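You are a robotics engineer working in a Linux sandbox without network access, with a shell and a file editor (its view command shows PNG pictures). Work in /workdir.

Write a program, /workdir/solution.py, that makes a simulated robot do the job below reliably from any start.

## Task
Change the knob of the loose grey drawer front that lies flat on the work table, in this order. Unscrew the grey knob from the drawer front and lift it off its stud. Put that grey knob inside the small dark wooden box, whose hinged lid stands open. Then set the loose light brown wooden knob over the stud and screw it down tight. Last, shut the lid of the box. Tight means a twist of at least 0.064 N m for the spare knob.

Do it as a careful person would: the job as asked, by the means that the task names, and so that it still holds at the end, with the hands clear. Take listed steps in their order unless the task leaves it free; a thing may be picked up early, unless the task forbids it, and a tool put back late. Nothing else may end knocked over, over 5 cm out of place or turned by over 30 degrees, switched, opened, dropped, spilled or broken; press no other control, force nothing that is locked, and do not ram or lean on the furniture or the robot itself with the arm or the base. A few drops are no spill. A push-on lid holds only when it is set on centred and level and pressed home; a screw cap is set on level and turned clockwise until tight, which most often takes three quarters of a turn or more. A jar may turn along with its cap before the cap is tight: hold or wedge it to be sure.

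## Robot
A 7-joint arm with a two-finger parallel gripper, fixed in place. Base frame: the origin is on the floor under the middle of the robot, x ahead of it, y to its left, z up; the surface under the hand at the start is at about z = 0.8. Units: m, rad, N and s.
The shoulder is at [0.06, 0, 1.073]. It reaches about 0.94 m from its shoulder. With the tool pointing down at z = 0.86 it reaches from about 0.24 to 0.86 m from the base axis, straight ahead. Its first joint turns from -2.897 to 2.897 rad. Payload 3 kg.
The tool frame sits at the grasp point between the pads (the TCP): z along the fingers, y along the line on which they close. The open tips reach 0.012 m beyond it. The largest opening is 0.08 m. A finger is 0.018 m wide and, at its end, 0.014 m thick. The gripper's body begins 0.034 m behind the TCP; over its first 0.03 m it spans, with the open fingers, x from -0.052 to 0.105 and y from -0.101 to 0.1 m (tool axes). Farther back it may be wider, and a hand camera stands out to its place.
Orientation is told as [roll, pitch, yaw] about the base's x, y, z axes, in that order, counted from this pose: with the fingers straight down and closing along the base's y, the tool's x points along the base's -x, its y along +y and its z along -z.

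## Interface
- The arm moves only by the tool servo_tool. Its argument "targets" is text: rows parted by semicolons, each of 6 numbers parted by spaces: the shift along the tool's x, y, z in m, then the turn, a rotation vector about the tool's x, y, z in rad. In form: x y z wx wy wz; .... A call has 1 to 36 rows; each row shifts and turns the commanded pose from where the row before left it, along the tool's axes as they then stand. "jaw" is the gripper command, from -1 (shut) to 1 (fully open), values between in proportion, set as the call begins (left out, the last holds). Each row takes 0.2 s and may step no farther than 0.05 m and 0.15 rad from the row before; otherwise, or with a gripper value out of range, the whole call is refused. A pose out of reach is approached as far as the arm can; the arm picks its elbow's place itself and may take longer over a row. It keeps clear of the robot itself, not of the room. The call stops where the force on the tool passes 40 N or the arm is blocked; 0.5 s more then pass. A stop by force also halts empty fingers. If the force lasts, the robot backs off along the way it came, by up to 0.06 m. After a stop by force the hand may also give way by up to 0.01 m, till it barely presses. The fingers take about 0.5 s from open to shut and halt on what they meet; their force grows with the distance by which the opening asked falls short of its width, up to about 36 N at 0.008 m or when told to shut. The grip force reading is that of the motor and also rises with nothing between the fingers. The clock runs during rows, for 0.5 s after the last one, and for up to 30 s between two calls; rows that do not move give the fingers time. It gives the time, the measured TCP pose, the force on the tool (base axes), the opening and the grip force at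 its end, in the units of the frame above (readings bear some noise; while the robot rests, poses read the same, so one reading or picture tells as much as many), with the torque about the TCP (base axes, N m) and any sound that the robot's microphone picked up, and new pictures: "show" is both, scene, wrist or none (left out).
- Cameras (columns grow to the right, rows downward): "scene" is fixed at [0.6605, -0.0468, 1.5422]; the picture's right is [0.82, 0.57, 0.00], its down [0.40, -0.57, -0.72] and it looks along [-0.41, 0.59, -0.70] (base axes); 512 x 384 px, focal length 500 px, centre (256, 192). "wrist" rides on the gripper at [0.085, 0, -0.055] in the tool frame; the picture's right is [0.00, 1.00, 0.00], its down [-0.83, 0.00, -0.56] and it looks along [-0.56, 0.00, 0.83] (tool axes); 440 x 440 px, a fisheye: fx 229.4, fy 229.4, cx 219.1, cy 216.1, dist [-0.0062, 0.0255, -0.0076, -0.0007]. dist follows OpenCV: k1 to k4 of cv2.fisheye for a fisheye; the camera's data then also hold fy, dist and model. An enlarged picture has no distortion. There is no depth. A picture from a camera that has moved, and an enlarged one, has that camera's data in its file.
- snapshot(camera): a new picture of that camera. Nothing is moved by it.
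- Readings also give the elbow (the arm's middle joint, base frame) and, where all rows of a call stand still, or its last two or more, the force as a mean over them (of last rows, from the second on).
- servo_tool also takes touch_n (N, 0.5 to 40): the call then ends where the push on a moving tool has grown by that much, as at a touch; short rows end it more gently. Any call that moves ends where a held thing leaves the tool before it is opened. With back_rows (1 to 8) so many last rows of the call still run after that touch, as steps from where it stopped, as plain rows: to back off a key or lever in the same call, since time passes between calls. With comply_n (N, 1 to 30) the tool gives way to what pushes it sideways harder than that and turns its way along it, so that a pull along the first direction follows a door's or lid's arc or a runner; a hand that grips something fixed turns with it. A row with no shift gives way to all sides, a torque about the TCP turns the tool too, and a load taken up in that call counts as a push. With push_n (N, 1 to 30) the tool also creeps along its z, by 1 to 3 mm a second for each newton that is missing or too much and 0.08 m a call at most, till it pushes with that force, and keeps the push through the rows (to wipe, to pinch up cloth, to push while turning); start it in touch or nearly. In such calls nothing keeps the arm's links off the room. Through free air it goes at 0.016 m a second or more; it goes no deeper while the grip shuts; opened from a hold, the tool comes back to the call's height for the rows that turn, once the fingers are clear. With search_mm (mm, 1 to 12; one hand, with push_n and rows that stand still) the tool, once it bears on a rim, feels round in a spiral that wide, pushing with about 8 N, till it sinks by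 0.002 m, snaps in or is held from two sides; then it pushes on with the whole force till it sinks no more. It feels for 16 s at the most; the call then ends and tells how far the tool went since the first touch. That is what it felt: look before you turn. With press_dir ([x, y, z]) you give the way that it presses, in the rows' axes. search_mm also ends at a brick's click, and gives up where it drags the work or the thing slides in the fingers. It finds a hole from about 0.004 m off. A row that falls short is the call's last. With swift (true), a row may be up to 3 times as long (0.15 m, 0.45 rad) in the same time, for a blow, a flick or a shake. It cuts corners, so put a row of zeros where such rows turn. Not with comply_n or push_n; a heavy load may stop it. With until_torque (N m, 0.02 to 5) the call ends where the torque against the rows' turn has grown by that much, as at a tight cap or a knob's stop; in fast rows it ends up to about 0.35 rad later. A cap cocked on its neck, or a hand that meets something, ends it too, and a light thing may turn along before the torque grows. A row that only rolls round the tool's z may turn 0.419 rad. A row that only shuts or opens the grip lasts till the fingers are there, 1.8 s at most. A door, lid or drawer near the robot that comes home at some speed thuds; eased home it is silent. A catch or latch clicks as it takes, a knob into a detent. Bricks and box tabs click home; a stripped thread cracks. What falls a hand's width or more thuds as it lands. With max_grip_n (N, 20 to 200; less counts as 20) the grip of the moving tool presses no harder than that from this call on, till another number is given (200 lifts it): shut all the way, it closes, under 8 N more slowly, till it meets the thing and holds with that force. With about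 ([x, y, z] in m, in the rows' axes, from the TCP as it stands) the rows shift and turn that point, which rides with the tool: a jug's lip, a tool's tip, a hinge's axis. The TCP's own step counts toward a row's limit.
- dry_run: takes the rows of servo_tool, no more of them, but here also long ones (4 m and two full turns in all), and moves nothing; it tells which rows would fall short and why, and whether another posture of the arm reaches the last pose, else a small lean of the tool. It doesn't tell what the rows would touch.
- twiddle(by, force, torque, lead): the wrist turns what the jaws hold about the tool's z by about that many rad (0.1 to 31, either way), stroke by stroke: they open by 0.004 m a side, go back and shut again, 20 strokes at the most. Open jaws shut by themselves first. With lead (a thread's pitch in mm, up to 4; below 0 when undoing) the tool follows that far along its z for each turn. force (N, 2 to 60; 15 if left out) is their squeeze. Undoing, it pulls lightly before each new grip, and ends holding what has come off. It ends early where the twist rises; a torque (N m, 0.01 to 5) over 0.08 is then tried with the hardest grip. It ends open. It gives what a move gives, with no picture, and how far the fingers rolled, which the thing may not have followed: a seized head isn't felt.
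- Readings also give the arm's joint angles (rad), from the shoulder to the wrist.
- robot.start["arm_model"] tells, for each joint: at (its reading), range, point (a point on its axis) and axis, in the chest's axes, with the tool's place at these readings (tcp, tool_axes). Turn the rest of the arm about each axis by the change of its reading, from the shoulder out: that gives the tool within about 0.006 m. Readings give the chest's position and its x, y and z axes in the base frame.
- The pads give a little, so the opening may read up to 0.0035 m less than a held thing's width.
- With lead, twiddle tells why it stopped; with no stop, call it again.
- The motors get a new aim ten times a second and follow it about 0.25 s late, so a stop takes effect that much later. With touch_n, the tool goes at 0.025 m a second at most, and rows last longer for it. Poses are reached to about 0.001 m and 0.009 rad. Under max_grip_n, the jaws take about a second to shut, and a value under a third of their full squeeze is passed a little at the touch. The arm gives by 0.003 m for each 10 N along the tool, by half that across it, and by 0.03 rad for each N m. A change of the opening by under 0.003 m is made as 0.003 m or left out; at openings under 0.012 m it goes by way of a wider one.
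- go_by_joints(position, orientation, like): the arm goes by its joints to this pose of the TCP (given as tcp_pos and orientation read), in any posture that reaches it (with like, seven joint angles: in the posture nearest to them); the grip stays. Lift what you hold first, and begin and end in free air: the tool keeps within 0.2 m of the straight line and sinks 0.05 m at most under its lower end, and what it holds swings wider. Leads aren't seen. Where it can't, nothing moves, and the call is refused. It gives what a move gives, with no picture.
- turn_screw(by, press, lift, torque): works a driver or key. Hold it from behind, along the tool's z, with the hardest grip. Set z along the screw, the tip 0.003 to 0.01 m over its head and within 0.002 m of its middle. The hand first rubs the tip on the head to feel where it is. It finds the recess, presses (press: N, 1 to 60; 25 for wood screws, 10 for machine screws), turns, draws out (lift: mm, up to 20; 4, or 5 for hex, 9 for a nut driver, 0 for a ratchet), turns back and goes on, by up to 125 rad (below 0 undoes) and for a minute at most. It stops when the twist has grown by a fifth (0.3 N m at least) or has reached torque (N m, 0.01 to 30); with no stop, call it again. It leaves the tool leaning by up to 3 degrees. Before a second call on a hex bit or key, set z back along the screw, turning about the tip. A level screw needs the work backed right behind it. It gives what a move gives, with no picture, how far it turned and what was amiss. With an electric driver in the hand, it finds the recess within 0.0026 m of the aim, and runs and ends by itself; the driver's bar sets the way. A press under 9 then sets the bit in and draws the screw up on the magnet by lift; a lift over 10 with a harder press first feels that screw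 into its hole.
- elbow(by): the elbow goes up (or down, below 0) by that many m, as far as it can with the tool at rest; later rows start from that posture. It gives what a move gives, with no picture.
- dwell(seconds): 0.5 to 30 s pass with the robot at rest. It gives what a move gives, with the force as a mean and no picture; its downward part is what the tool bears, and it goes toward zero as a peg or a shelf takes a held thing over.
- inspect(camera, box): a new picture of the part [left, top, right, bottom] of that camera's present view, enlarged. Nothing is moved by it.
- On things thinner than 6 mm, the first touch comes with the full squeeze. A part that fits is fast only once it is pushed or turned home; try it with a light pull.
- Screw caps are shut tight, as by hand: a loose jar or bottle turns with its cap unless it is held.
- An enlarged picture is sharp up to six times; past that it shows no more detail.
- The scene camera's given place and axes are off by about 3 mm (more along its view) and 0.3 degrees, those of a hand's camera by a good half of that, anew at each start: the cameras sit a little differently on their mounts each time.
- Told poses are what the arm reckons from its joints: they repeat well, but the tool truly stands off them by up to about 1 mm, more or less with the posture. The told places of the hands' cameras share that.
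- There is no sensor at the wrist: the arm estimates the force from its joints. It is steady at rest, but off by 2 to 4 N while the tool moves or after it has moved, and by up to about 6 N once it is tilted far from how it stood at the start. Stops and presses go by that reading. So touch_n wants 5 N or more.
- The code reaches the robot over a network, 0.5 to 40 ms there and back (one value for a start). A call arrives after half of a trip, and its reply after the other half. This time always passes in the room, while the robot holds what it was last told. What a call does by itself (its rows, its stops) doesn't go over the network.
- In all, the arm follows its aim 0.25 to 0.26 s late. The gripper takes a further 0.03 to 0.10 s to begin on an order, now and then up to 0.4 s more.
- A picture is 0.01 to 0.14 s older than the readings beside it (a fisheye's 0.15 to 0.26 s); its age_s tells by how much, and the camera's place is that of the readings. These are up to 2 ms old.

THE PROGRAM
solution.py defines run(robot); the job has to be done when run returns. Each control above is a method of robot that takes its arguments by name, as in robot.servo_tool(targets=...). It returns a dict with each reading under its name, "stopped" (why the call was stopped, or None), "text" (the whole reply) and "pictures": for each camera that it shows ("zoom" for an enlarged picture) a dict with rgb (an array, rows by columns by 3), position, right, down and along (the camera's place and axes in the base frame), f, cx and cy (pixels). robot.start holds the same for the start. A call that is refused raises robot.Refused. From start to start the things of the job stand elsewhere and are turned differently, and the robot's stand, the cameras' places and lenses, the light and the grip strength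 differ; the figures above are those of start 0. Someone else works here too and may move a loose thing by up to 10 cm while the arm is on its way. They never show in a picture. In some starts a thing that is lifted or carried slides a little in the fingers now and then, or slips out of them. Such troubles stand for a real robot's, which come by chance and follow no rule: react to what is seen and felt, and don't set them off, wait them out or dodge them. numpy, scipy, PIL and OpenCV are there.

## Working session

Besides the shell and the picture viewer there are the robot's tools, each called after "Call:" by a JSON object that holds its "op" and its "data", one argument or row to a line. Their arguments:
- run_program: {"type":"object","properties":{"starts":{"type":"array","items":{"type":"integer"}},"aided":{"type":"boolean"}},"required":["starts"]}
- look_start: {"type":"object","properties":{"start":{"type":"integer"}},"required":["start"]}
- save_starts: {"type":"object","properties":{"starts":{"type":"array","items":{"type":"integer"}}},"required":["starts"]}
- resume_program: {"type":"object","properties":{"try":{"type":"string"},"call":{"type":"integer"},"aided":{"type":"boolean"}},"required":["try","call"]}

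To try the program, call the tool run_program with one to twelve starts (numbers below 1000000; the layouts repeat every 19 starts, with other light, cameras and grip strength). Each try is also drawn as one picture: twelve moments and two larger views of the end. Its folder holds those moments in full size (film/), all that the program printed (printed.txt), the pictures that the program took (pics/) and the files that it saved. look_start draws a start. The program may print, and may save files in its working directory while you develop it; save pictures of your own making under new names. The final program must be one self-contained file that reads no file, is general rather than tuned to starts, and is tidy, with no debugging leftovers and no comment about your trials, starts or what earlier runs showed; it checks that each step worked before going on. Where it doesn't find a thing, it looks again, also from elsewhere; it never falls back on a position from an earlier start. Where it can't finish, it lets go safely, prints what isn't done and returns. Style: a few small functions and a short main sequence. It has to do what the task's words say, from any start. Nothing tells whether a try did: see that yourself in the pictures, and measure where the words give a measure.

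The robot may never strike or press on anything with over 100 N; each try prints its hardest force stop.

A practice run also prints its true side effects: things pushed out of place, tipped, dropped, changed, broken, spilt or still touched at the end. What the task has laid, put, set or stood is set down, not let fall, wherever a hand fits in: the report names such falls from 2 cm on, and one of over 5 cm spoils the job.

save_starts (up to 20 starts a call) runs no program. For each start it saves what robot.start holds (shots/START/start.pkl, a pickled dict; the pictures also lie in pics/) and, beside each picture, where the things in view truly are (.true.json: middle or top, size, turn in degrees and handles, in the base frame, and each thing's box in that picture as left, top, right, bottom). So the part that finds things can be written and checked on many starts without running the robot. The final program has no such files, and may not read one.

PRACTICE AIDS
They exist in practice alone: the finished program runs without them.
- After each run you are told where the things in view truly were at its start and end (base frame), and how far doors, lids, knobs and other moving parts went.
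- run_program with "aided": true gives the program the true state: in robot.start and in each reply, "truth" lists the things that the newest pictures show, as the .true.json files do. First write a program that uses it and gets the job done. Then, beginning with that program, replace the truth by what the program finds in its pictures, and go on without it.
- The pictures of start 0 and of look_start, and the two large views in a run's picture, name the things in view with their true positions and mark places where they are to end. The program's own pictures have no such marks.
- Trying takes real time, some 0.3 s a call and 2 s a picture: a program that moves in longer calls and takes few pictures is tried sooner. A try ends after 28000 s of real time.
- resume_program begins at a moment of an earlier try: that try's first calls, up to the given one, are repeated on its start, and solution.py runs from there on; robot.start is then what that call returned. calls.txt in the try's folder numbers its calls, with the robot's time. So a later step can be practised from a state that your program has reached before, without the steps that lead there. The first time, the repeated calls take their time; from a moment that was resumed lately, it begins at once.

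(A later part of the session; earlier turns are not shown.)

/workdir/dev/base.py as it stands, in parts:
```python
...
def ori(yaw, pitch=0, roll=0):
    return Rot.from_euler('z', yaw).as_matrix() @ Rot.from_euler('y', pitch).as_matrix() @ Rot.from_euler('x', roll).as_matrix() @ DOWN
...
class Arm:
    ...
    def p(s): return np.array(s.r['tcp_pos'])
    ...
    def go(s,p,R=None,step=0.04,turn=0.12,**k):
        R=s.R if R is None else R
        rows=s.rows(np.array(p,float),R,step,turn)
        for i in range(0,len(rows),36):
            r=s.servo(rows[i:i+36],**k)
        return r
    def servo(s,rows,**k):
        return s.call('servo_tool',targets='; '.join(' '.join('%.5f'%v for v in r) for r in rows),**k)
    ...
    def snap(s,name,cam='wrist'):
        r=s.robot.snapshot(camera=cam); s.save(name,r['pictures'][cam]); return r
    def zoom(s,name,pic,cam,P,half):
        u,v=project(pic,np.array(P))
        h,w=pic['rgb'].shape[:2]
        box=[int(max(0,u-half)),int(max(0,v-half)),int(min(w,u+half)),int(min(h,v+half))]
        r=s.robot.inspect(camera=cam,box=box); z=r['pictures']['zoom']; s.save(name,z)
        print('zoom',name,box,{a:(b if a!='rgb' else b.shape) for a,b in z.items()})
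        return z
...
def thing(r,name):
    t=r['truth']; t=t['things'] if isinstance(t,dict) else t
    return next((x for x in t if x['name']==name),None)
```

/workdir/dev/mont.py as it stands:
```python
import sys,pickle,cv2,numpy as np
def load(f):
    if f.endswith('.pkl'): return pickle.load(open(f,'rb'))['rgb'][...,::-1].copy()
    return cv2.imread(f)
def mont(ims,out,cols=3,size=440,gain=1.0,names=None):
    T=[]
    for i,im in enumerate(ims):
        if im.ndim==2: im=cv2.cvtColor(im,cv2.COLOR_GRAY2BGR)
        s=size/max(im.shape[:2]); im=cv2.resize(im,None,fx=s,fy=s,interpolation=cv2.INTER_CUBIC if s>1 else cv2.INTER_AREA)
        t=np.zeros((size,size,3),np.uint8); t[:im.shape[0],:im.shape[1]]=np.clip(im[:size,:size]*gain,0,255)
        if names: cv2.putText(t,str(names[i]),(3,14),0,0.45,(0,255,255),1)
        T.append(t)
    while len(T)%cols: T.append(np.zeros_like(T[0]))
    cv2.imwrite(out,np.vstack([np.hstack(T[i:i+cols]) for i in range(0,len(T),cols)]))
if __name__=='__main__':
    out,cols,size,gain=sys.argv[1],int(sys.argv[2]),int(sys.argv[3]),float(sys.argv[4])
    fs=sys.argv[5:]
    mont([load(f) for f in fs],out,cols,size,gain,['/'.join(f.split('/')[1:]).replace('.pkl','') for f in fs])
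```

```bash
cd /workdir; cat > dev/short.py <<'E'
import sys,re
for l in open(sys.argv[1]):
    l=l.rstrip()
    l=re.sub(r'\| joints allow[^|]*','',l)
    if len(sys.argv)<3: l=re.sub(r'\| joint angles[^|]*','',l)
    l=l.replace('contact_force','F').replace('mean force','mF').replace('gripper_width','w').replace('gripper_force','g').replace('orientation','o').replace('tcp_pos','p').replace('servo_tool','sv').replace('torque','tq').replace(', ',' ')
    if l.startswith('zoom'): continue
    print(l[:700])
E
python3 dev/short.py runs/003_start0/printed.txt | grep -v "spare knob" | head -42;  grep "T wooden" runs/003_start0/printed.txt
```

```text
[[-2.86234 2.86234] [-1.72788 1.72788] [-2.86234 2.86234] [0.10472 3.03687] [-2.86234 2.86234] [-0.57596 3.12414] [-3.64774 2.07694]]
sv {} -> t: 1.9 | p: [0.2505 0.5835 0.9446] | o: [0.0 0.001 0.569] | F: [0.0 0.7 1.4] | tq: [-0.05 -0.14 -0.02] | w: 0.08 | g: 0.2 
sv {} -> t: 3.9 | p: [0.2513 0.5829 0.8533] | o: [0.001 0.0 0.565] | F: [1.1 0.0 1.9] | tq: [0.13 0.12 0.05] | w: 0.08 | g: 0.1 
sv {} -> t: 5.0 | p: [0.2512 0.5829 0.8533] | o: [0.002 0.0 0.557] | F: [0.6 0.9 0.7] | mF: [0.75 0.64 0.98] | tq: [0.11 0.11 0.01] | w: 0.08 | g: 0.0 
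sv {'jaw': -1 'max_grip_n': 20} -> t: 7.9 | p: [0.2511 0.583 0.8533] | o: [0.002 0.0 0.557] | F: [0.5 1.0 0.9] | mF: [0.56 0.97 0.81] | tq: [0.09 0.04 0.03] | w: 0.0345 | g: 16.5 
sv {} -> t: 10.7 | p: [0.2509 0.5826 0.8536] | o: [0.002 0.005 -2.581] | F: [1.7 0.7 -0.2] | mF: [1.17 0.63 0.15] | tq: [-0.02 0.16 0.08] | w: 0.0345 | g: 17.1 
sv {} -> t: 12.2 | p: [0.2511 0.5822 0.8558] | o: [0.002 0.005 -2.581] | F: [0.8 0.3 -5.0] | mF: [1.28 0.27 -5.31] | tq: [0.14 -0.09 0.06] | w: 0.0345 | g: 17.1 
   T wooden knob [0.25 0.582 0.847] -45.0 0
   T spare drawer front [0.25 0.582 0.822] 135.0 0
sv {} -> t: 13.8 | p: [0.2514 0.5824 0.8537] | o: [0.002 0.005 -2.581] | F: [-0.3 -0.8 1.0] | mF: [-0.31 -1.06 0.43] | tq: [0.15 -0.06 0.14] | w: 0.0345 | g: 17.5 
sv {'jaw': 0.25} -> t: 14.9 | p: [0.2515 0.5824 0.8538] | o: [0.002 0.005 -2.581] | F: [-0.2 -0.2 1.6] | mF: [-0.18 -0.27 1.46] | tq: [0.16 -0.06 0.14] | w: 0.0495 | g: 0.0 
sv {} -> t: 17.0 | p: [0.252 0.5829 0.8539] | o: [0.002 -0.001 0.55] | F: [1.8 -0.1 1.3] | tq: [0.14 -0.01 0.11] | w: 0.0495 | g: 0.1 
sv {'jaw': -1 'max_grip_n': 20} -> t: 18.7 | p: [0.2512 0.5827 0.854] | o: [0.002 -0.003 0.56] | F: [0.8 -0.3 1.6] | mF: [0.93 -0.47 1.46] | tq: [-0.01 -0.09 0.02] | w: 0.0345 | g: 17.0 
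sv {} -> t: 21.5 | p: [0.2508 0.5822 0.8543] | o: [0.002 0.005 -2.578] | F: [2.0 -2.5 0.7] | mF: [1.72 -2.46 0.7] | tq: [0.3 0.08 0.01] | w: 0.0345 | g: 16.7 
sv {} -> t: 23.0 | p: [0.2513 0.5828 0.8559] | o: [0.002 0.006 -2.579] | F: [1.2 -0.6 -4.6] | mF: [1.3 -1.02 -4.69] | tq: [0.11 0.04 0.01] | w: 0.0345 | g: 17.1 
   T wooden knob [0.252 0.584 0.847] 135.0 0
   T spare drawer front [0.252 0.584 0.822] 135.0 0
sv {} -> t: 24.6 | p: [0.2513 0.5834 0.8542] | o: [0.002 0.006 -2.579] | F: [1.0 -1.6 1.7] | mF: [0.96 -2.01 1.11] | tq: [0.2 -0.03 0.0] | w: 0.0345 | g: 17.2 
sv {'jaw': 0.25} -> t: 25.7 | p: [0.2513 0.5834 0.8543] | o: [0.002 0.006 -2.579] | F: [1.1 -1.0 2.1] | mF: [1.12 -1.17 2.08] | tq: [0.2 -0.04 0.0] | w: 0.0495 | g: 0.0 
sv {} -> t: 27.8 | p: [0.2517 0.5824 0.8538] | o: [0.0 -0.002 0.553] | F: [1.1 0.0 -0.6] | tq: [0.04 0.07 0.03] | w: 0.0495 | g: 0.1 
sv {'jaw': -1 'max_grip_n': 20} -> t: 29.6 | p: [0.2516 0.5825 0.854] | o: [0.0 -0.002 0.562] | F: [2.2 0.1 -0.7] | mF: [1.96 0.11 -0.64] | tq: [-0.03 0.18 0.01] | w: 0.0345 | g: 16.6 
sv {} -> t: 32.3 | p: [0.2507 0.5828 0.8544] | o: [0.0 0.005 -2.578] | F: [1.6 1.1 0.3] | mF: [1.47 1.01 0.24] | tq: [-0.12 0.14 -0.02] | w: 0.0345 | g: 16.9 
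sv {} -> t: 33.8 | p: [0.2514 0.583 0.8564] | o: [0.0 0.005 -2.58] | F: [0.9 -0.7 -5.6] | mF: [0.89 -0.68 -5.43] | tq: [0.04 0.01 0.0] | w: 0.0345 | g: 17.1 
   T wooden knob [0.25 0.583 0.848] -45.0 0
   T spare drawer front [0.25 0.583 0.822] 135.0 0
sv {} -> t: 35.4 | p: [0.2512 0.5827 0.8544] | o: [0.0 0.005 -2.578] | F: [3.4 0.5 -0.2] | mF: [3.11 -0.11 -0.71] | tq: [0.14 0.17 -0.12] | w: 0.0345 | g: 17.3 
sv {'jaw': 0.25} -> t: 36.3 | p: [0.2511 0.5827 0.8544] | o: [0.0 0.005 -2.578] | F: [2.1 -0.5 0.4] | mF: [2.3 -0.3 0.32] | tq: [0.14 0.2 -0.13] | w: 0.0495 | g: 0.2 
sv {} -> t: 38.4 | p: [0.2512 0.583 0.8538] | o: [-0.004 -0.002 0.553] | F: [1.1 -1.0 -0.6] | tq: [0.25 0.1 0.18] | w: 0.0495 | g: 0.0 
sv {'jaw': -1 'max_grip_n': 20} -> t: 40.4 | p: [0.2514 0.5826 0.8545] | o: [-0.002 -0.002 0.562] | F: [1.3 -0.2 0.1] | mF: [0.95 -0.35 0.25] | tq: [0.2 0.04 0.17] | w: 0.0345 | g: 17.4 
sv {} -> t: 43.1 | p: [0.2512 0.5824 0.8548] | o: [-0.001 0.004 -2.579] | F: [1.7 -3.2 1.2] | mF: [1.44 -3.09 1.1] | tq: [0.35 0.03 0.18] | w: 0.0345 | g: 17.8 
sv {} -> t: 44.6 | p: [0.2517 0.5829 0.8569] | o: [0.0 0.002 -2.581] | F: [0.7 -1.3 -5.0] | mF: [0.92 -1.37 -4.71] | tq: [0.14 -0.02 0.03] | w: 0.0345 | g: 17.5 
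   T wooden knob [0.252 0.583 0.849] 135.0 0
   T spare drawer front [0.252 0.583 0.822] 135.0 0
sv {} -> t: 46.2 | p: [0.2512 0.5828 0.8547] | o: [-0.001 0.002 -2.579] | F: [-0.2 0.8 -0.4] | mF: [-0.08 0.17 -0.86] | tq: [0.13 0.06 0.08] | w: 0.0345 | g: 17.7 
sv {'jaw': 0.25} -> t: 47.3 | p: [0.2512 0.5828 0.8547] | o: [-0.001 0.004 -2.579] | F: [1.0 0.7 0.3] | mF: [0.82 0.74 0.21] | tq: [0.11 0.03 0.09] | w: 0.0495 | g: 0.1 
sv {} -> t: 49.4 | p: [0.2517 0.5829 0.855] | o: [0.004 0.002 0.552] | F: [1.9 -0.2 0.1] | tq: [0.14 0.14 0.05] | w: 0.0495 | g: 0.1 
sv {'jaw': -1 'max_grip_n': 20} -> t: 51.4 | p: [0.2513 0.5824 0.855] | o: [0.0 0.0 0.56] | F: [1.5 1.5 1.3] | mF: [1.4 0.9 1.13] | tq: [-0.06 0.11 -0.03] | w: 0.0345 | g: 17.2 
sv {} -> t: 54.1 | p: [0.2512 0.5828 0.8553] | o: [0.0 0.002 -2.576] | F: [-0.6 1.7 0.1] | mF: [-0.24 1.27 0.28] | tq: [-0.02 -0.06 0.13] | w: 0.0345 | g: 17.2 
sv {} -> t: 55.6 | p: [0.2513 0.5828 0.8566] | o: [0.0 0.002 -2.578] | F: [0.5 -0.9 -5.8] | mF: [0.58 -0.98 -5.67] | tq: [0.11 -0.07 0.07] | w: 0.0345 | g: 17.3 
   T wooden knob [0.25 0.582 0.848] -45.0 0
   T spare drawer front [0.25 0.582 0.821] 136.0 0
sv {} -> t: 57.2 | p: [0.2513 0.583 0.8552] | o: [0.0 0.003 -2.578] | F: [1.2 -0.3 -0.4] | mF: [0.99 -1.0 -0.3] | tq: [0.16 -0.04 0.12] | w: 0.0345 | g: 17.5 
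   T wooden knob [0.25, 0.582, 0.847] -45.0 0
   T wooden knob [0.252, 0.584, 0.847] 135.0 0
   T wooden knob [0.25, 0.583, 0.848] -45.0 0
   T wooden knob [0.252, 0.583, 0.849] 135.0 0
   T wooden knob [0.25, 0.582, 0.848] -45.0 0
   T wooden knob [0.251, 0.583, 0.849] 135.0 0
   T wooden knob [0.25, 0.582, 0.849] -44.0 0
   T wooden knob [0.252, 0.584, 0.85] 136.0 0
   T wooden knob [0.25, 0.582, 0.85] -44.0 0
   T wooden knob [0.251, 0.583, 0.85] 136.0 0
   T wooden knob [0.25, 0.582, 0.851] -44.0 0
   T wooden knob [0.252, 0.583, 0.852] 136.0 0
   T wooden knob [0.25, 0.582, 0.851] -44.0 0
   T wooden knob [0.252, 0.583, 0.852] 136.0 0
   T wooden knob [0.25, 0.583, 0.853] -44.0 0
   T wooden knob [0.251, 0.583, 0.852] 136.0 0
   T wooden knob [0.251, 0.583, 0.851] 136.0 0
```

```bash
cd /workdir; tail -9 runs/003_start0/calls.txt; cat > dev/e3.py <<'E'
def tr(a):
    r=a.robot.snapshot(camera='wrist')
    for n in ('wooden knob','spare drawer front'):
        t=thing(r,n)
        if t: print('   T',n,t['centre'],t['yaw'],t['tilt'])
    return r
def run(robot):
    a=Arm(robot)
    Z=np.zeros(6)
    for i in range(24):
        a.servo([Z]*2,jaw=-1,max_grip_n=20)
        r0=a.servo([[0,0,0,0,0,-0.393]]*8+[Z]*3)
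        r1=a.servo([[0,0,-.003,0,0,0]]*2+[Z]*3)
        r=tr(a)
        k=thing(r,'wooden knob'); d=thing(r,'spare drawer front')
        if d['centre'][2]<0.8205: break
        a.servo([[0,0,.002825,0,0,0]]*2+[Z]*1)
        a.servo([Z]*2,jaw=0.25)
        a.servo([[0,0,0,0,0,0.393]]*8)
    a.servo([[0,0,-.004,0,0,0]]*5+[Z]*3)
    K=np.array(d['centre'])+[0,0,.015]
    r=a.snap('w7'); a.zoom('w7z',r['pictures']['wrist'],'wrist',K+[0,0,.0],80)
    r=a.snap('s','scene')
    a.zoom('s_knob2',r['pictures']['scene'],'scene',K,30)
    tr(a)
E
cat dev/base.py dev/e3.py > solution.py
```

```text
112 176.1 s snapshot
113 177.6 s servo_tool
114 178.7 s servo_tool
115 180.9 s servo_tool
116 182.4 s servo_tool
117 182.4 s snapshot
118 182.4 s inspect
119 182.5 s inspect
120 182.5 s snapshot
```

Call:
{"op": "resume_program", "data": {
  "try": "003_start0",
  "call": 115,
  "aided": true
}}

```text
start 0: the program ran to its end; ended at 333 s after 108 calls; force stops 0; side effects: spare front/cap is still touched; picture: runs/004_start0/film.png
truly, at the start (base frame, m): spare drawer front middle [0.251, 0.583, 0.82], turned 135.0 degrees; wooden knob middle [0.251, 0.583, 0.845], turned 135.0 degrees; keepsake box middle [0.518, 0.392, 0.837], turned 55.0 degrees; keepsake box lid middle [0.464, 0.43, 0.925], turned to 100.0 degrees (shut 0.0, open 100.0); linen spray bottle trigger middle [0.495, 0.707, 0.98], turned to -0.0 degrees (shut 0.0, open 20.0)
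truly, at the end (base frame, m): spare drawer front middle [0.251, 0.583, 0.82], turned 136.0 degrees; wooden knob middle [0.25, 0.582, 0.883], turned -44.0 degrees; keepsake box middle [0.518, 0.392, 0.837], turned 55.0 degrees; keepsake box lid middle [0.464, 0.43, 0.925], turned to 100.0 degrees (shut 0.0, open 100.0); spare knob middle [0.439, 0.622, 0.817], turned 45.0 degrees; cleaning sponge middle [0.29, 0.771, 0.816]; linen spray bottle trigger middle [0.495, 0.707, 0.98], turned to -0.0 degrees (shut 0.0, open 20.0); linen spray bottle middle [0.516, 0.728, 0.912], turned 45.0 degrees; desk fan speed dial middle [0.385, 0.873, 0.847], turned to 0.0 degrees (shut 0.0, open 120.0); desk fan middle [0.435, 0.923, 0.999], turned -45.0 degrees; desk fan vanes middle [0.406, 0.893, 1.065], turned to 0.0 degrees (shut 0.0, open 180.0); pressing mat middle [0.039, 0.902, 0.806], turned 45.0 degrees; linen dresser mat middle [0.039, 0.904, 0.813], its own corners [[0.044, 0.668, 0.815], [0.257, 0.875, 0.813], [0.037, 1.117, 0.815], [-0.176, 0.912, 0.813]], 100% lying open; surface cleaner bottle trigger middle [0.589, 0.773, 1.025], turned to -0.0 degrees (shut 0.0, open 20.0); paint brush middle [0.661, 0.562, 0.808], turned 133.0 degrees; surface cleaner bottle middle [0.615, 0.799, 0.935], turned 45.0 degrees
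truly, parts that move: keepsake box lid turns from 0 (shut) to 100 (open) degrees: 100 at the start, 100 to 100 on the way, 100 at the end; linen spray bottle trigger turns from 0 (shut) to 20 (open) degrees: -0 at the start, -0 to -0 on the way, -0 at the end; desk fan speed dial turns from 0 (shut) to 120 (open) degrees: 0 at the start, 0 to 0 on the way, 0 at the end; desk fan vanes turns from 0 (shut) to 180 (open) degrees: 0 at the start, 0 to 0 on the way, 0 at the end; surface cleaner bottle trigger turns from 0 (shut) to 20 (open) degrees: -0 at the start, -0 to -0 on the way, -0 at the end
2, -0.9, 0.0] | torque: [0.11, -0.12, 0.02] | gripper_width: 0.0495 | gripper_force: 0.1 | joint angles: [1.267, 0.473, -0.012, 1.981, 0.002, 0.688, 0.7] | joints allow a turn about the tool's z of: [1.92, -4.887]
servo_tool {'jaw': -1, 'max_grip_n': 20} -> t: 326.4 | tcp_pos: [0.2512, 0.5825, 0.8655] | orientation: [-0.004, -0.004, 0.562] | contact_force: [1.4, -1.5, -0.7] | mean force: [1.37, -1.49, -0.55] | torque: [0.19, 0.07, -0.05] | gripper_width: 0.0345 | gripper_force: 17.3 | joint angles: [1.265, 0.473, -0.01, 1.981, 0.0, 0.688, 0.693] | joints allow a turn about the tool's z of: [1.92, -4.887]
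servo_tool {} -> t: 329.1 | tcp_pos: [0.2512, 0.5826, 0.8655] | orientation: [0.003, 0.0, -2.58] | contact_force: [1.8, 1.2, 0.3] | mean force: [1.65, 0.64, 0.45] | torque: [-0.07, -0.07, -0.01] | gripper_width: 0.0345 | gripper_force: 17.0 | joint angles: [0.719, 0.555, 0.56, 1.962, -0.429, 0.745, -2.169] | joints allow a turn about the tool's z of: [5.061, -1.745]
servo_tool {} -> t: 330.7 | tcp_pos: [0.2514, 0.5826, 0.8714] | orientation: [0.003, 0.002, -2.58] | contact_force: [0.4, -1.0, -2.1] | mean force: [1.17, -0.91, -1.65] | torque: [0.12, -0.11, -0.16] | gripper_width: 0.0345 | gripper_force: 16.9 | joint angles: [0.714, 0.543, 0.567, 1.963, -0.422, 0.754, -2.175] | joints allow a turn about the tool's z of: [5.061, -1.745]
   T wooden knob [0.251, 0.582, 0.863] -44.0 0
   T spare drawer front [0.251, 0.583, 0.82] 136.0 0
servo_tool {} -> t: 332.8 | tcp_pos: [0.2508, 0.5826, 0.8912] | orientation: [0.003, 0.0, -2.58] | contact_force: [0.3, -2.4, 0.3] | mean force: [0.31, -2.29, 0.24] | torque: [0.24, -0.17, 0.01] | gripper_width: 0.0345 | gripper_force: 16.5 | joint angles: [0.696, 0.508, 0.59, 1.963, -0.396, 0.787, -2.19] | joints allow a turn about the tool's z of: [5.061, -1.745]
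zoom w7z [137, 144, 297, 304] {'position': array([0.3215, 0.6269, 0.9477]), 'right': array([ 0.533 , -0.8461,  0.003 ]), 'down': array([-0.7007, -0.4394,  0.562 ]), 'along': array([-0.4743, -0.3016, -0.8271]), 'f': 573.0, 'cx': 226.0, 'cy': 196.2, 'age_s': 0.196, 'rgb': (440, 440, 3)}
zoom s_knob2 [237, 153, 297, 213] {'position': array([ 0.6605, -0.0468,  1.5422]), 'right': array([0.8205, 0.5716, 0.    ]), 'down': array([ 0.3986, -0.5722, -0.7168]), 'along': array([-0.4097,  0.5881, -0.6973]), 'f': 3202.1, 'cx': 185.6, 'cy': 249.6, 'age_s': 0.059, 'rgb': (384, 512, 3)}
   T wooden knob [0.25, 0.582, 0.883] -44.0 0
   T spare drawer front [0.251, 0.583, 0.82] 136.0 0
```

```bash
cd /workdir; python3 dev/short.py runs/004_start0/printed.txt | grep -B2 -A1 "T wooden" | tail -32; R=runs/004_start0; python3 dev/mont.py pics/m.png 2 500 1.5 $R/w7.pkl $R/w7z.pkl $R/s.pkl $R/s_knob2.pkl; tail -5 $R/calls.txt
```

```text
sv {} -> t: 277.8 | p: [0.2508 0.5828 0.8634] | o: [0.0 0.002 -2.58] | F: [0.5 -0.7 1.1] | mF: [0.77 -0.86 0.86] | tq: [0.17 0.05 0.04] | w: 0.0345 | g: 17.4 
sv {} -> t: 279.3 | p: [0.2517 0.5827 0.8675] | o: [0.0 0.002 -2.58] | F: [0.7 0.7 -5.2] | mF: [0.83 0.77 -5.15] | tq: [0.01 -0.01 0.0] | w: 0.0345 | g: 17.6 
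   T wooden knob [0.251 0.583 0.859] 136.0 0
   T spare drawer front [0.251 0.583 0.823] 136.0 0
--
sv {} -> t: 288.2 | p: [0.2506 0.5831 0.8643] | o: [0.002 0.005 -2.575] | F: [0.0 2.2 0.6] | mF: [0.09 2.03 0.66] | tq: [0.14 -0.02 0.02] | w: 0.0345 | g: 17.1 
sv {} -> t: 289.7 | p: [0.251 0.583 0.8679] | o: [0.002 0.005 -2.578] | F: [1.2 -1.2 -5.1] | mF: [1.3 -0.86 -5.54] | tq: [0.08 -0.03 -0.05] | w: 0.0345 | g: 17.4 
   T wooden knob [0.25 0.583 0.859] -44.0 0
   T spare drawer front [0.25 0.583 0.823] 136.0 0
--
sv {} -> t: 298.4 | p: [0.2505 0.5824 0.8647] | o: [0.002 0.0 -2.575] | F: [-0.2 -1.7 4.7] | mF: [-0.01 -1.78 4.42] | tq: [0.02 -0.04 -0.11] | w: 0.0345 | g: 17.0 
sv {} -> t: 299.9 | p: [0.2511 0.5827 0.868] | o: [0.004 -0.002 -2.58] | F: [1.0 0.5 -5.8] | mF: [0.94 0.44 -5.43] | tq: [-0.1 -0.03 -0.03] | w: 0.0345 | g: 17.1 
   T wooden knob [0.251 0.583 0.859] 136.0 0
   T spare drawer front [0.251 0.583 0.823] 136.0 0
--
sv {} -> t: 308.6 | p: [0.251 0.5832 0.8649] | o: [0.002 0.0 -2.58] | F: [0.0 -2.3 -0.4] | mF: [-0.06 -2.31 0.34] | tq: [0.07 0.06 -0.05] | w: 0.0345 | g: 17.5 
sv {} -> t: 310.1 | p: [0.2511 0.5825 0.8686] | o: [0.004 0.0 -2.58] | F: [-1.2 -0.7 -5.1] | mF: [-1.27 -0.64 -5.13] | tq: [0.17 -0.24 0.04] | w: 0.0345 | g: 17.9 
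   T wooden knob [0.251 0.583 0.86] -44.0 0
   T spare drawer front [0.251 0.583 0.823] 136.0 0
--
sv {} -> t: 318.8 | p: [0.251 0.5832 0.8654] | o: [0.002 0.001 -2.58] | F: [-0.3 -0.8 0.5] | mF: [-0.37 -1.42 0.87] | tq: [0.14 0.07 0.05] | w: 0.0345 | g: 17.4 
sv {} -> t: 320.4 | p: [0.2515 0.5826 0.8694] | o: [0.0 0.001 -2.581] | F: [1.1 0.5 -6.6] | mF: [1.09 0.46 -6.49] | tq: [-0.08 -0.02 -0.13] | w: 0.0345 | g: 17.2 
   T wooden knob [0.251 0.583 0.861] 136.0 0
   T spare drawer front [0.251 0.583 0.824] 136.0 0
--
sv {} -> t: 329.1 | p: [0.2512 0.5826 0.8655] | o: [0.003 0.0 -2.58] | F: [1.8 1.2 0.3] | mF: [1.65 0.64 0.45] | tq: [-0.07 -0.07 -0.01] | w: 0.0345 | g: 17.0 
sv {} -> t: 330.7 | p: [0.2514 0.5826 0.8714] | o: [0.003 0.002 -2.58] | F: [0.4 -1.0 -2.1] | mF: [1.17 -0.91 -1.65] | tq: [0.12 -0.11 -0.16] | w: 0.0345 | g: 16.9 
   T wooden knob [0.251 0.582 0.863] -44.0 0
   T spare drawer front [0.251 0.583 0.82] 136.0 0
sv {} -> t: 332.8 | p: [0.2508 0.5826 0.8912] | o: [0.003 0.0 -2.58] | F: [0.3 -2.4 0.3] | mF: [0.31 -2.29 0.24] | tq: [0.24 -0.17 0.01] | w: 0.0345 | g: 16.5 
   T wooden knob [0.25 0.582 0.883] -44.0 0
   T spare drawer front [0.251 0.583 0.82] 136.0 0
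219 332.8 s snapshot
220 332.9 s inspect
221 332.9 s snapshot
222 332.9 s inspect
223 333.0 s snapshot
```

View /workdir/pics/m.png

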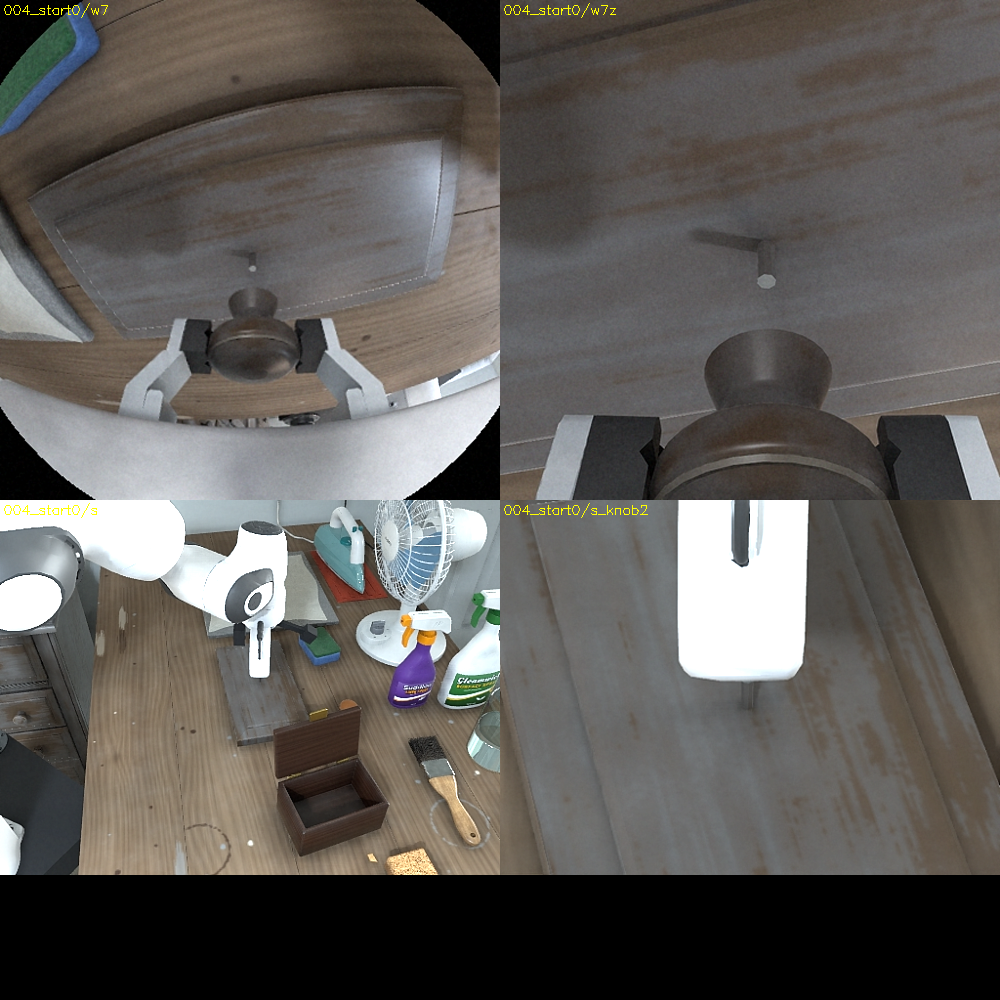

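```bash
cd /workdir; cat > dev/e4.py <<'E'
def tr(a,cam='wrist'):
    r=a.robot.snapshot(camera=cam)
    for n in ('wooden knob','spare drawer front','spare knob','keepsake box'):
        t=thing(r,n)
        if t: print('   T',n,t['centre'],t['yaw'],t['tilt'])
    return r
def run(robot):
    a=Arm(robot)
    Z=np.zeros(6)
    B=np.array([0.518,0.392,0.8]); n=np.array([0.82,-0.574,0])
    psi=np.arctan2(-n[1],-n[0])
    a.go([a.p[0],a.p[1],1.05])
    a.go(B+0.01*n+[0,0,.25],ori(psi))
    r=a.snap('b1'); a.zoom('b1z',r['pictures']['wrist'],'wrist',B+[0,0,.1],100)
    a.go(B+0.015*n+[0,0,.14],ori(psi),step=0.02)
    r=a.snap('b2'); a.zoom('b2z',r['pictures']['wrist'],'wrist',B+[0,0,.1],150)
    a.go(B+0.015*n+[0,0,.06],ori(psi),step=0.02)
    a.go(B+0.015*n+[0,0,.03],ori(psi),step=0.003,touch_n=5)
    tr(a)
    r=a.snap('b3'); r=a.snap('b3s','scene'); a.zoom('b3sz',r['pictures']['scene'],'scene',B+[0,0,.05],80)
    a.servo([Z]*2,jaw=0.25)
    a.go(B+0.015*n+[0,0,.25],ori(psi),step=0.02)
    r=a.snap('b4'); tr(a)
    S=np.array([0.439,0.622,0.826]); az=np.arctan2(S[1],S[0])
    a.go(S+[0,0,.22]-0.05*np.array([np.cos(az),np.sin(az),0]),ori(az))
    a.go(S+[0,0,.1]-0.02*np.array([np.cos(az),np.sin(az),0]),ori(az),step=0.02,touch_n=8)
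    r=a.snap('k1'); a.zoom('k1z',r['pictures']['wrist'],'wrist',S,40)
    r=a.snap('k1s','scene')
    a.go(S+[0,0,.05],ori(az),step=0.02,jaw=0.6,touch_n=8)
    r=a.snap('k2'); a.zoom('k2z',r['pictures']['wrist'],'wrist',S,50)
    a.go(S,ori(az),step=0.02,touch_n=8)
    r=a.snap('k3'); a.zoom('k3z',r['pictures']['wrist'],'wrist',S,70)
    r=a.snap('k3s','scene')
    a.servo([Z]*2,jaw=-1,max_grip_n=30)
    a.go(S+[0,0,.06],ori(az),step=0.02)
    r=a.snap('k4'); a.zoom('k4z',r['pictures']['wrist'],'wrist',a.p-[0,0,.01],70)
    D=np.array([0.251,0.583,0.839])
    a.go(D+[0,0,.026+.02],ori(az),step=0.02)
    r=a.snap('k5'); a.zoom('k5z',r['pictures']['wrist'],'wrist',D,60)
    tr(a)
    a.go(D+[0,0,.026+.004],ori(az),step=0.02)
    r=a.snap('k6'); a.zoom('k6z',r['pictures']['wrist'],'wrist',D,60)
    tr(a)
E
cat dev/base.py dev/e4.py > solution.py
```

```text
(no output)
```

Call:
{"op": "resume_program", "data": {
  "try": "004_start0",
  "call": 223,
  "aided": true
}}

```text
start 0: the program ran to its end; ended at 367 s after 41 calls; force stops 0; side effects: knob is still touched; picture: runs/005_start0/film.png
truly, at the start (base frame, m): spare drawer front middle [0.251, 0.583, 0.82], turned 135.0 degrees; wooden knob middle [0.251, 0.583, 0.845], turned 135.0 degrees; keepsake box middle [0.518, 0.392, 0.837], turned 55.0 degrees; keepsake box lid middle [0.464, 0.43, 0.925], turned to 100.0 degrees (shut 0.0, open 100.0); linen spray bottle trigger middle [0.495, 0.707, 0.98], turned to -0.0 degrees (shut 0.0, open 20.0)
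truly, at the end (base frame, m): spare drawer front middle [0.251, 0.583, 0.82], turned 136.0 degrees; wooden knob middle [0.53, 0.384, 0.825], turned -112.0 degrees; keepsake box middle [0.518, 0.392, 0.837], turned 55.0 degrees; keepsake box lid middle [0.464, 0.43, 0.925], turned to 100.0 degrees (shut 0.0, open 100.0); spare knob middle [0.251, 0.584, 0.861], turned 45.0 degrees; cleaning sponge middle [0.29, 0.771, 0.816]; linen spray bottle trigger middle [0.495, 0.707, 0.98], turned to -0.0 degrees (shut 0.0, open 20.0); linen spray bottle middle [0.516, 0.728, 0.912], turned 45.0 degrees; desk fan speed dial middle [0.385, 0.873, 0.847], turned to 0.0 degrees (shut 0.0, open 120.0); desk fan middle [0.435, 0.923, 0.999], turned -45.0 degrees; pressing mat middle [0.039, 0.902, 0.806], turned 45.0 degrees; linen dresser mat middle [0.039, 0.904, 0.813], its own corners [[0.044, 0.668, 0.815], [0.257, 0.875, 0.813], [0.037, 1.117, 0.815], [-0.176, 0.912, 0.813]], 100% lying open; desk fan vanes middle [0.406, 0.893, 1.065], turned to 0.0 degrees (shut 0.0, open 180.0); paint brush middle [0.661, 0.562, 0.808], turned 133.0 degrees; surface cleaner bottle trigger middle [0.589, 0.773, 1.025], turned to -0.0 degrees (shut 0.0, open 20.0); surface cleaner bottle middle [0.615, 0.799, 0.935], turned 45.0 degrees
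truly, parts that move: keepsake box lid turns from 0 (shut) to 100 (open) degrees: 100 at the start, 100 to 100 on the way, 100 at the end; linen spray bottle trigger turns from 0 (shut) to 20 (open) degrees: -0 at the start, -0 to -0 on the way, -0 at the end; desk fan speed dial turns from 0 (shut) to 120 (open) degrees: 0 at the start, 0 to 0 on the way, 0 at the end; desk fan vanes turns from 0 (shut) to 180 (open) degrees: 0 at the start, 0 to 0 on the way, 0 at the end; surface cleaner bottle trigger turns from 0 (shut) to 20 (open) degrees: -0 at the start, -0 to -0 on the way, -0 at the end
[1.8, -2.0, 1.0] | mean force: [1.81, -2.04, 1.02] | torque: [0.21, 0.07, 0.09] | gripper_width: 0.0347 | gripper_force: 27.6 | joint angles: [0.824, 0.881, 0.262, 1.403, -0.25, 0.892, 0.195] | joints allow a turn about the tool's z of: [2.269, -4.189]
servo_tool {} -> t: 364.0 | tcp_pos: [0.4389, 0.6221, 0.8861] | orientation: [-0.004, -0.004, 0.955] | contact_force: [0.6, -1.0, 0.1] | torque: [0.06, -0.04, -0.11] | gripper_width: 0.0347 | gripper_force: 28.0 | joint angles: [0.817, 0.782, 0.274, 1.414, -0.237, 0.976, 0.194] | joints allow a turn about the tool's z of: [2.269, -4.189]
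zoom k4z [148, 219, 288, 359] {'position': array([0.3886, 0.5515, 0.9422]), 'right': array([-0.8168,  0.577 , -0.0036]), 'down': array([0.4745, 0.6752, 0.5647]), 'along': array([ 0.3282,  0.4595, -0.8253]), 'f': 600.5, 'cx': 223.5, 'cy': -7.9, 'age_s': 0.173, 'rgb': (440, 440, 3)}
servo_tool {} -> t: 366.6 | tcp_pos: [0.2512, 0.5824, 0.8856] | orientation: [-0.002, 0.002, 0.962] | contact_force: [1.6, 0.4, 1.1] | torque: [0.02, 0.07, -0.07] | gripper_width: 0.0347 | gripper_force: 28.6 | joint angles: [0.918, 0.464, 0.351, 1.972, -0.23, 0.745, 0.445] | joints allow a turn about the tool's z of: [2.269, -4.538]
zoom k5z [159, 180, 279, 300] {'position': array([0.2013, 0.5119, 0.942 ]), 'right': array([-0.8201,  0.5723, -0.0012]), 'down': array([0.4734, 0.6796, 0.5604]), 'along': array([ 0.3215,  0.459 , -0.8283]), 'f': 783.2, 'cx': 220.2, 'cy': 129.7, 'age_s': 0.166, 'rgb': (440, 440, 3)}
   T wooden knob [0.53, 0.384, 0.825] -112.0 0
   T spare drawer front [0.251, 0.583, 0.82] 136.0 0
   T spare knob [0.251, 0.583, 0.878] 46.0 0
   T keepsake box [0.518, 0.392, 0.837] 55.0 0
servo_tool {} -> t: 367.4 | tcp_pos: [0.2509, 0.5832, 0.8693] | orientation: [0.007, -0.002, 0.953] | contact_force: [-0.6, -1.7, -0.2] | torque: [0.22, -0.16, 0.08] | gripper_width: 0.0347 | gripper_force: 28.3 | joint angles: [0.922, 0.494, 0.344, 1.976, -0.237, 0.707, 0.456] | joints allow a turn about the tool's z of: [2.269, -4.538]
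zoom k6z [157, 199, 277, 319] {'position': array([0.2011, 0.5128, 0.9251]), 'right': array([-0.8151,  0.5792,  0.0072]), 'down': array([0.4817, 0.6709, 0.5638]), 'along': array([ 0.3218,  0.463 , -0.8259]), 'f': 763.5, 'cx': 227.9, 'cy': 60.1, 'age_s': 0.167, 'rgb': (440, 440, 3)}
   T wooden knob [0.53, 0.384, 0.825] -112.0 0
   T spare drawer front [0.251, 0.583, 0.82] 136.0 0
   T spare knob [0.251, 0.584, 0.861] 45.0 0
   T keepsake box [0.518, 0.392, 0.837] 55.0 0
```

```bash
cd /workdir; R=runs/005_start0; python3 dev/short.py $R/printed.txt | head -24;  python3 dev/mont.py pics/m.png 4 380 1.5 $R/b1.pkl $R/b1z.pkl $R/b2.pkl $R/b3.pkl $R/b3sz.pkl $R/b4.pkl $R/k1.pkl $R/k1z.pkl $R/k2z.pkl $R/k3s.pkl $R/k4z.pkl $R/k5z.pkl; tail -2 $R/calls.txt
```

```text
sv {} -> t: 334.3 | p: [0.2508 0.5816 1.0501] | o: [0.003 0.0 -2.58] | F: [1.8 -1.4 0.2] | tq: [0.09 0.12 0.01] | w: 0.0345 | g: 17.3 
sv {} -> t: 336.8 | p: [0.5272 0.3867 1.0493] | o: [-0.007 0.002 2.531] | F: [0.6 -0.4 1.3] | tq: [-0.01 -0.22 0.0] | w: 0.0345 | g: 17.2 
sv {} -> t: 338.6 | p: [0.5284 0.3837 0.9404] | o: [0.002 -0.001 2.534] | F: [1.1 -0.9 -0.3] | tq: [-0.01 0.25 0.08] | w: 0.0345 | g: 17.1 
sv {} -> t: 340.2 | p: [0.5307 0.3834 0.86] | o: [0.003 -0.001 2.533] | F: [1.2 -1.2 0.9] | tq: [0.13 -0.08 0.02] | w: 0.0345 | g: 17.2 
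sv {'touch_n': 5} -> t: 342.6 | p: [0.5304 0.3839 0.841] | o: [0.0 -0.001 2.525] | F: [0.2 0.6 5.8] | tq: [0.6 -0.18 0.03] | w: 0.0345 | g: 17.0 | stopped in row 10: the force on the tool changed by as much as was asked; the commanded pose now lies on the row's line as far along as the tool got
   T wooden knob [0.53 0.384 0.832] -112.0 0
   T spare drawer front [0.251 0.583 0.82] 136.0 0
   T spare knob [0.439 0.622 0.817] 45.0 0
   T keepsake box [0.518 0.392 0.837] 55.0 0
sv {'jaw': 0.25} -> t: 343.9 | p: [0.5303 0.3838 0.841] | o: [-0.002 -0.001 2.525] | F: [1.0 0.0 1.2] | mF: [0.88 0.02 1.61] | tq: [0.03 0.24 0.05] | w: 0.0495 | g: 0.1 
sv {} -> t: 346.6 | p: [0.5309 0.3831 1.05] | o: [0.0 -0.002 2.532] | F: [2.1 -1.3 -0.6] | tq: [0.14 0.07 0.01] | w: 0.0495 | g: 0.0 
   T wooden knob [0.53 0.384 0.825] -112.0 0
   T spare drawer front [0.251 0.583 0.82] 136.0 0
   T spare knob [0.439 0.622 0.817] 45.0 0
   T keepsake box [0.518 0.392 0.837] 55.0 0
sv {} -> t: 350.0 | p: [0.4099 0.5814 1.0447] | o: [-0.002 0.003 0.951] | F: [1.1 -1.9 -1.2] | tq: [0.22 -0.17 0.13] | w: 0.0495 | g: 0.1 
sv {'touch_n': 8} -> t: 355.4 | p: [0.4272 0.606 0.9266] | o: [-0.002 0.003 0.963] | F: [2.3 -0.8 0.0] | tq: [0.0 0.09 0.03] | w: 0.0495 | g: 0.1 
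sv {'jaw': 0.6 'touch_n': 8} -> t: 358.2 | p: [0.4391 0.622 0.8764] | o: [-0.004 -0.003 0.954] | F: [0.9 -1.1 3.0] | tq: [0.08 -0.03 0.08] | w: 0.0635 | g: 0.1 
sv {'touch_n': 8} -> t: 360.8 | p: [0.4385 0.6219 0.8255] | o: [0.007 0.003 0.955] | F: [1.8 -2.0 1.1] | tq: [0.21 0.08 0.09] | w: 0.0635 | g: 0.0 
sv {'jaw': -1 'max_grip_n': 30} -> t: 362.6 | p: [0.4386 0.6218 0.8255] | o: [0.007 0.003 0.955] | F: [1.8 -2.0 1.0] | mF: [1.81 -2.04 1.02] | tq: [0.21 0.07 0.09] | w: 0.0347 | g: 27.6 
sv {} -> t: 364.0 | p: [0.4389 0.6221 0.8861] | o: [-0.004 -0.004 0.955] | F: [0.6 -1.0 0.1] | tq: [0.06 -0.04 -0.11] | w: 0.0347 | g: 28.0 
sv {} -> t: 366.6 | p: [0.2512 0.5824 0.8856] | o: [-0.002 0.002 0.962] | F: [1.6 0.4 1.1] | tq: [0.02 0.07 -0.07] | w: 0.0347 | g: 28.6 
   T wooden knob [0.53 0.384 0.825] -112.0 0
   T spare drawer front [0.251 0.583 0.82] 136.0 0
263 367.4 s inspect
264 367.4 s snapshot
```

View /workdir/pics/m.png

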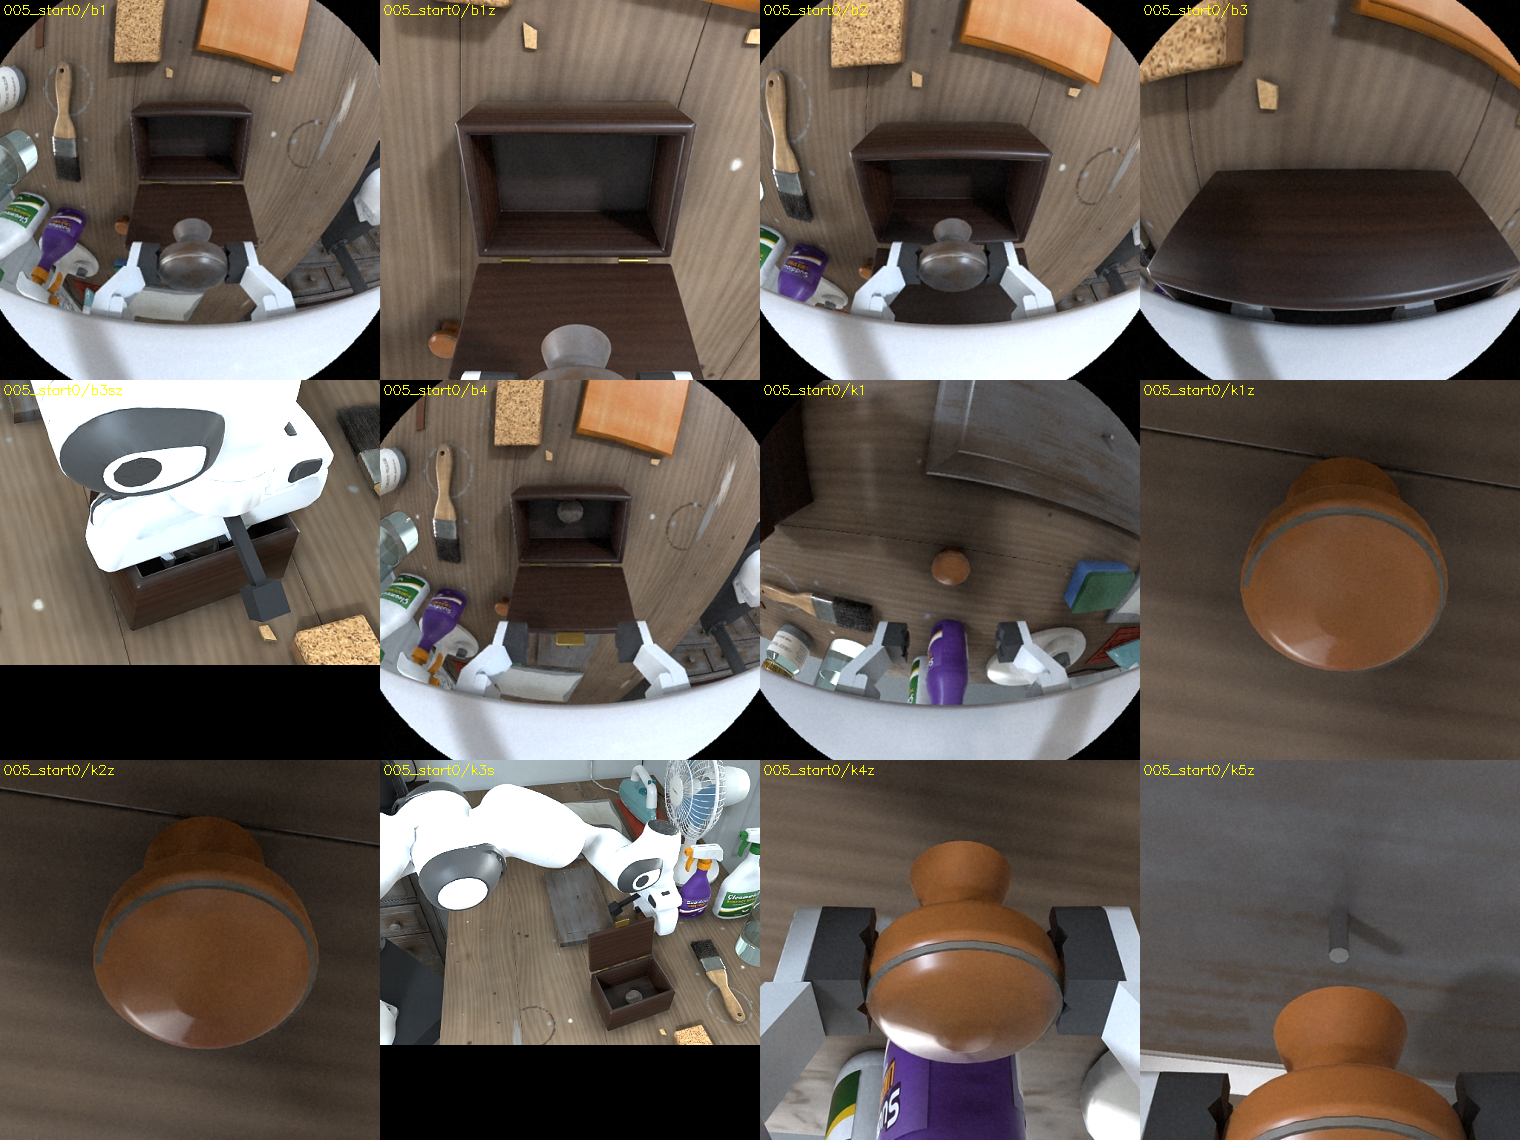

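```bash
cd /workdir; cat > dev/e5.py <<'E'
def tr(a,cam='wrist'):
    r=a.robot.snapshot(camera=cam)
    for n in ('spare drawer front','spare knob'):
        t=thing(r,n)
        if t: print('   T',n,t['centre'],t['yaw'],t['tilt'])
    return r
def run(robot):
    a=Arm(robot)
    Z=np.zeros(6)
    D=np.array([0.251,0.583,0.839]); az=np.arctan2(D[1],D[0])
    a.go(D+[0,0,.026+.004],ori(az+2.44)); a.servo([Z]*3)
    r=a.snap('k6'); a.zoom('k6z',r['pictures']['wrist'],'wrist',D,60)
    a.servo([[0,0,.001,0,0,0]]*12,touch_n=5); tr(a)
    r=a.snap('k7'); a.zoom('k7z',r['pictures']['wrist'],'wrist',D,60)
    for i in range(36):
        r=a.servo([[0,0,0,0,0,0.393]]*8+[Z]*2,until_torque=0.25)
        if i<3 or i>26: tr(a)
        if i<2:
            a.servo([[0,0,-.003,0,0,0]]*2+[Z]*3); tr(a)
            a.servo([[0,0,.003,0,0,0]]*2+[Z]*3)
        if r['stopped']: 
            tr(a)
            print(r['text'])
            break
        a.servo([Z]*1,jaw=0.25)
        a.servo([[0,0,0,0,0,-0.393]]*8+[[0,0,.00035,0,0,0]])
        a.servo([Z]*1,jaw=-1,max_grip_n=20)
    r=a.snap('k8'); a.zoom('k8z',r['pictures']['wrist'],'wrist',D,60)
E
cat dev/base.py dev/e5.py > solution.py
```

```text
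(no output)
```

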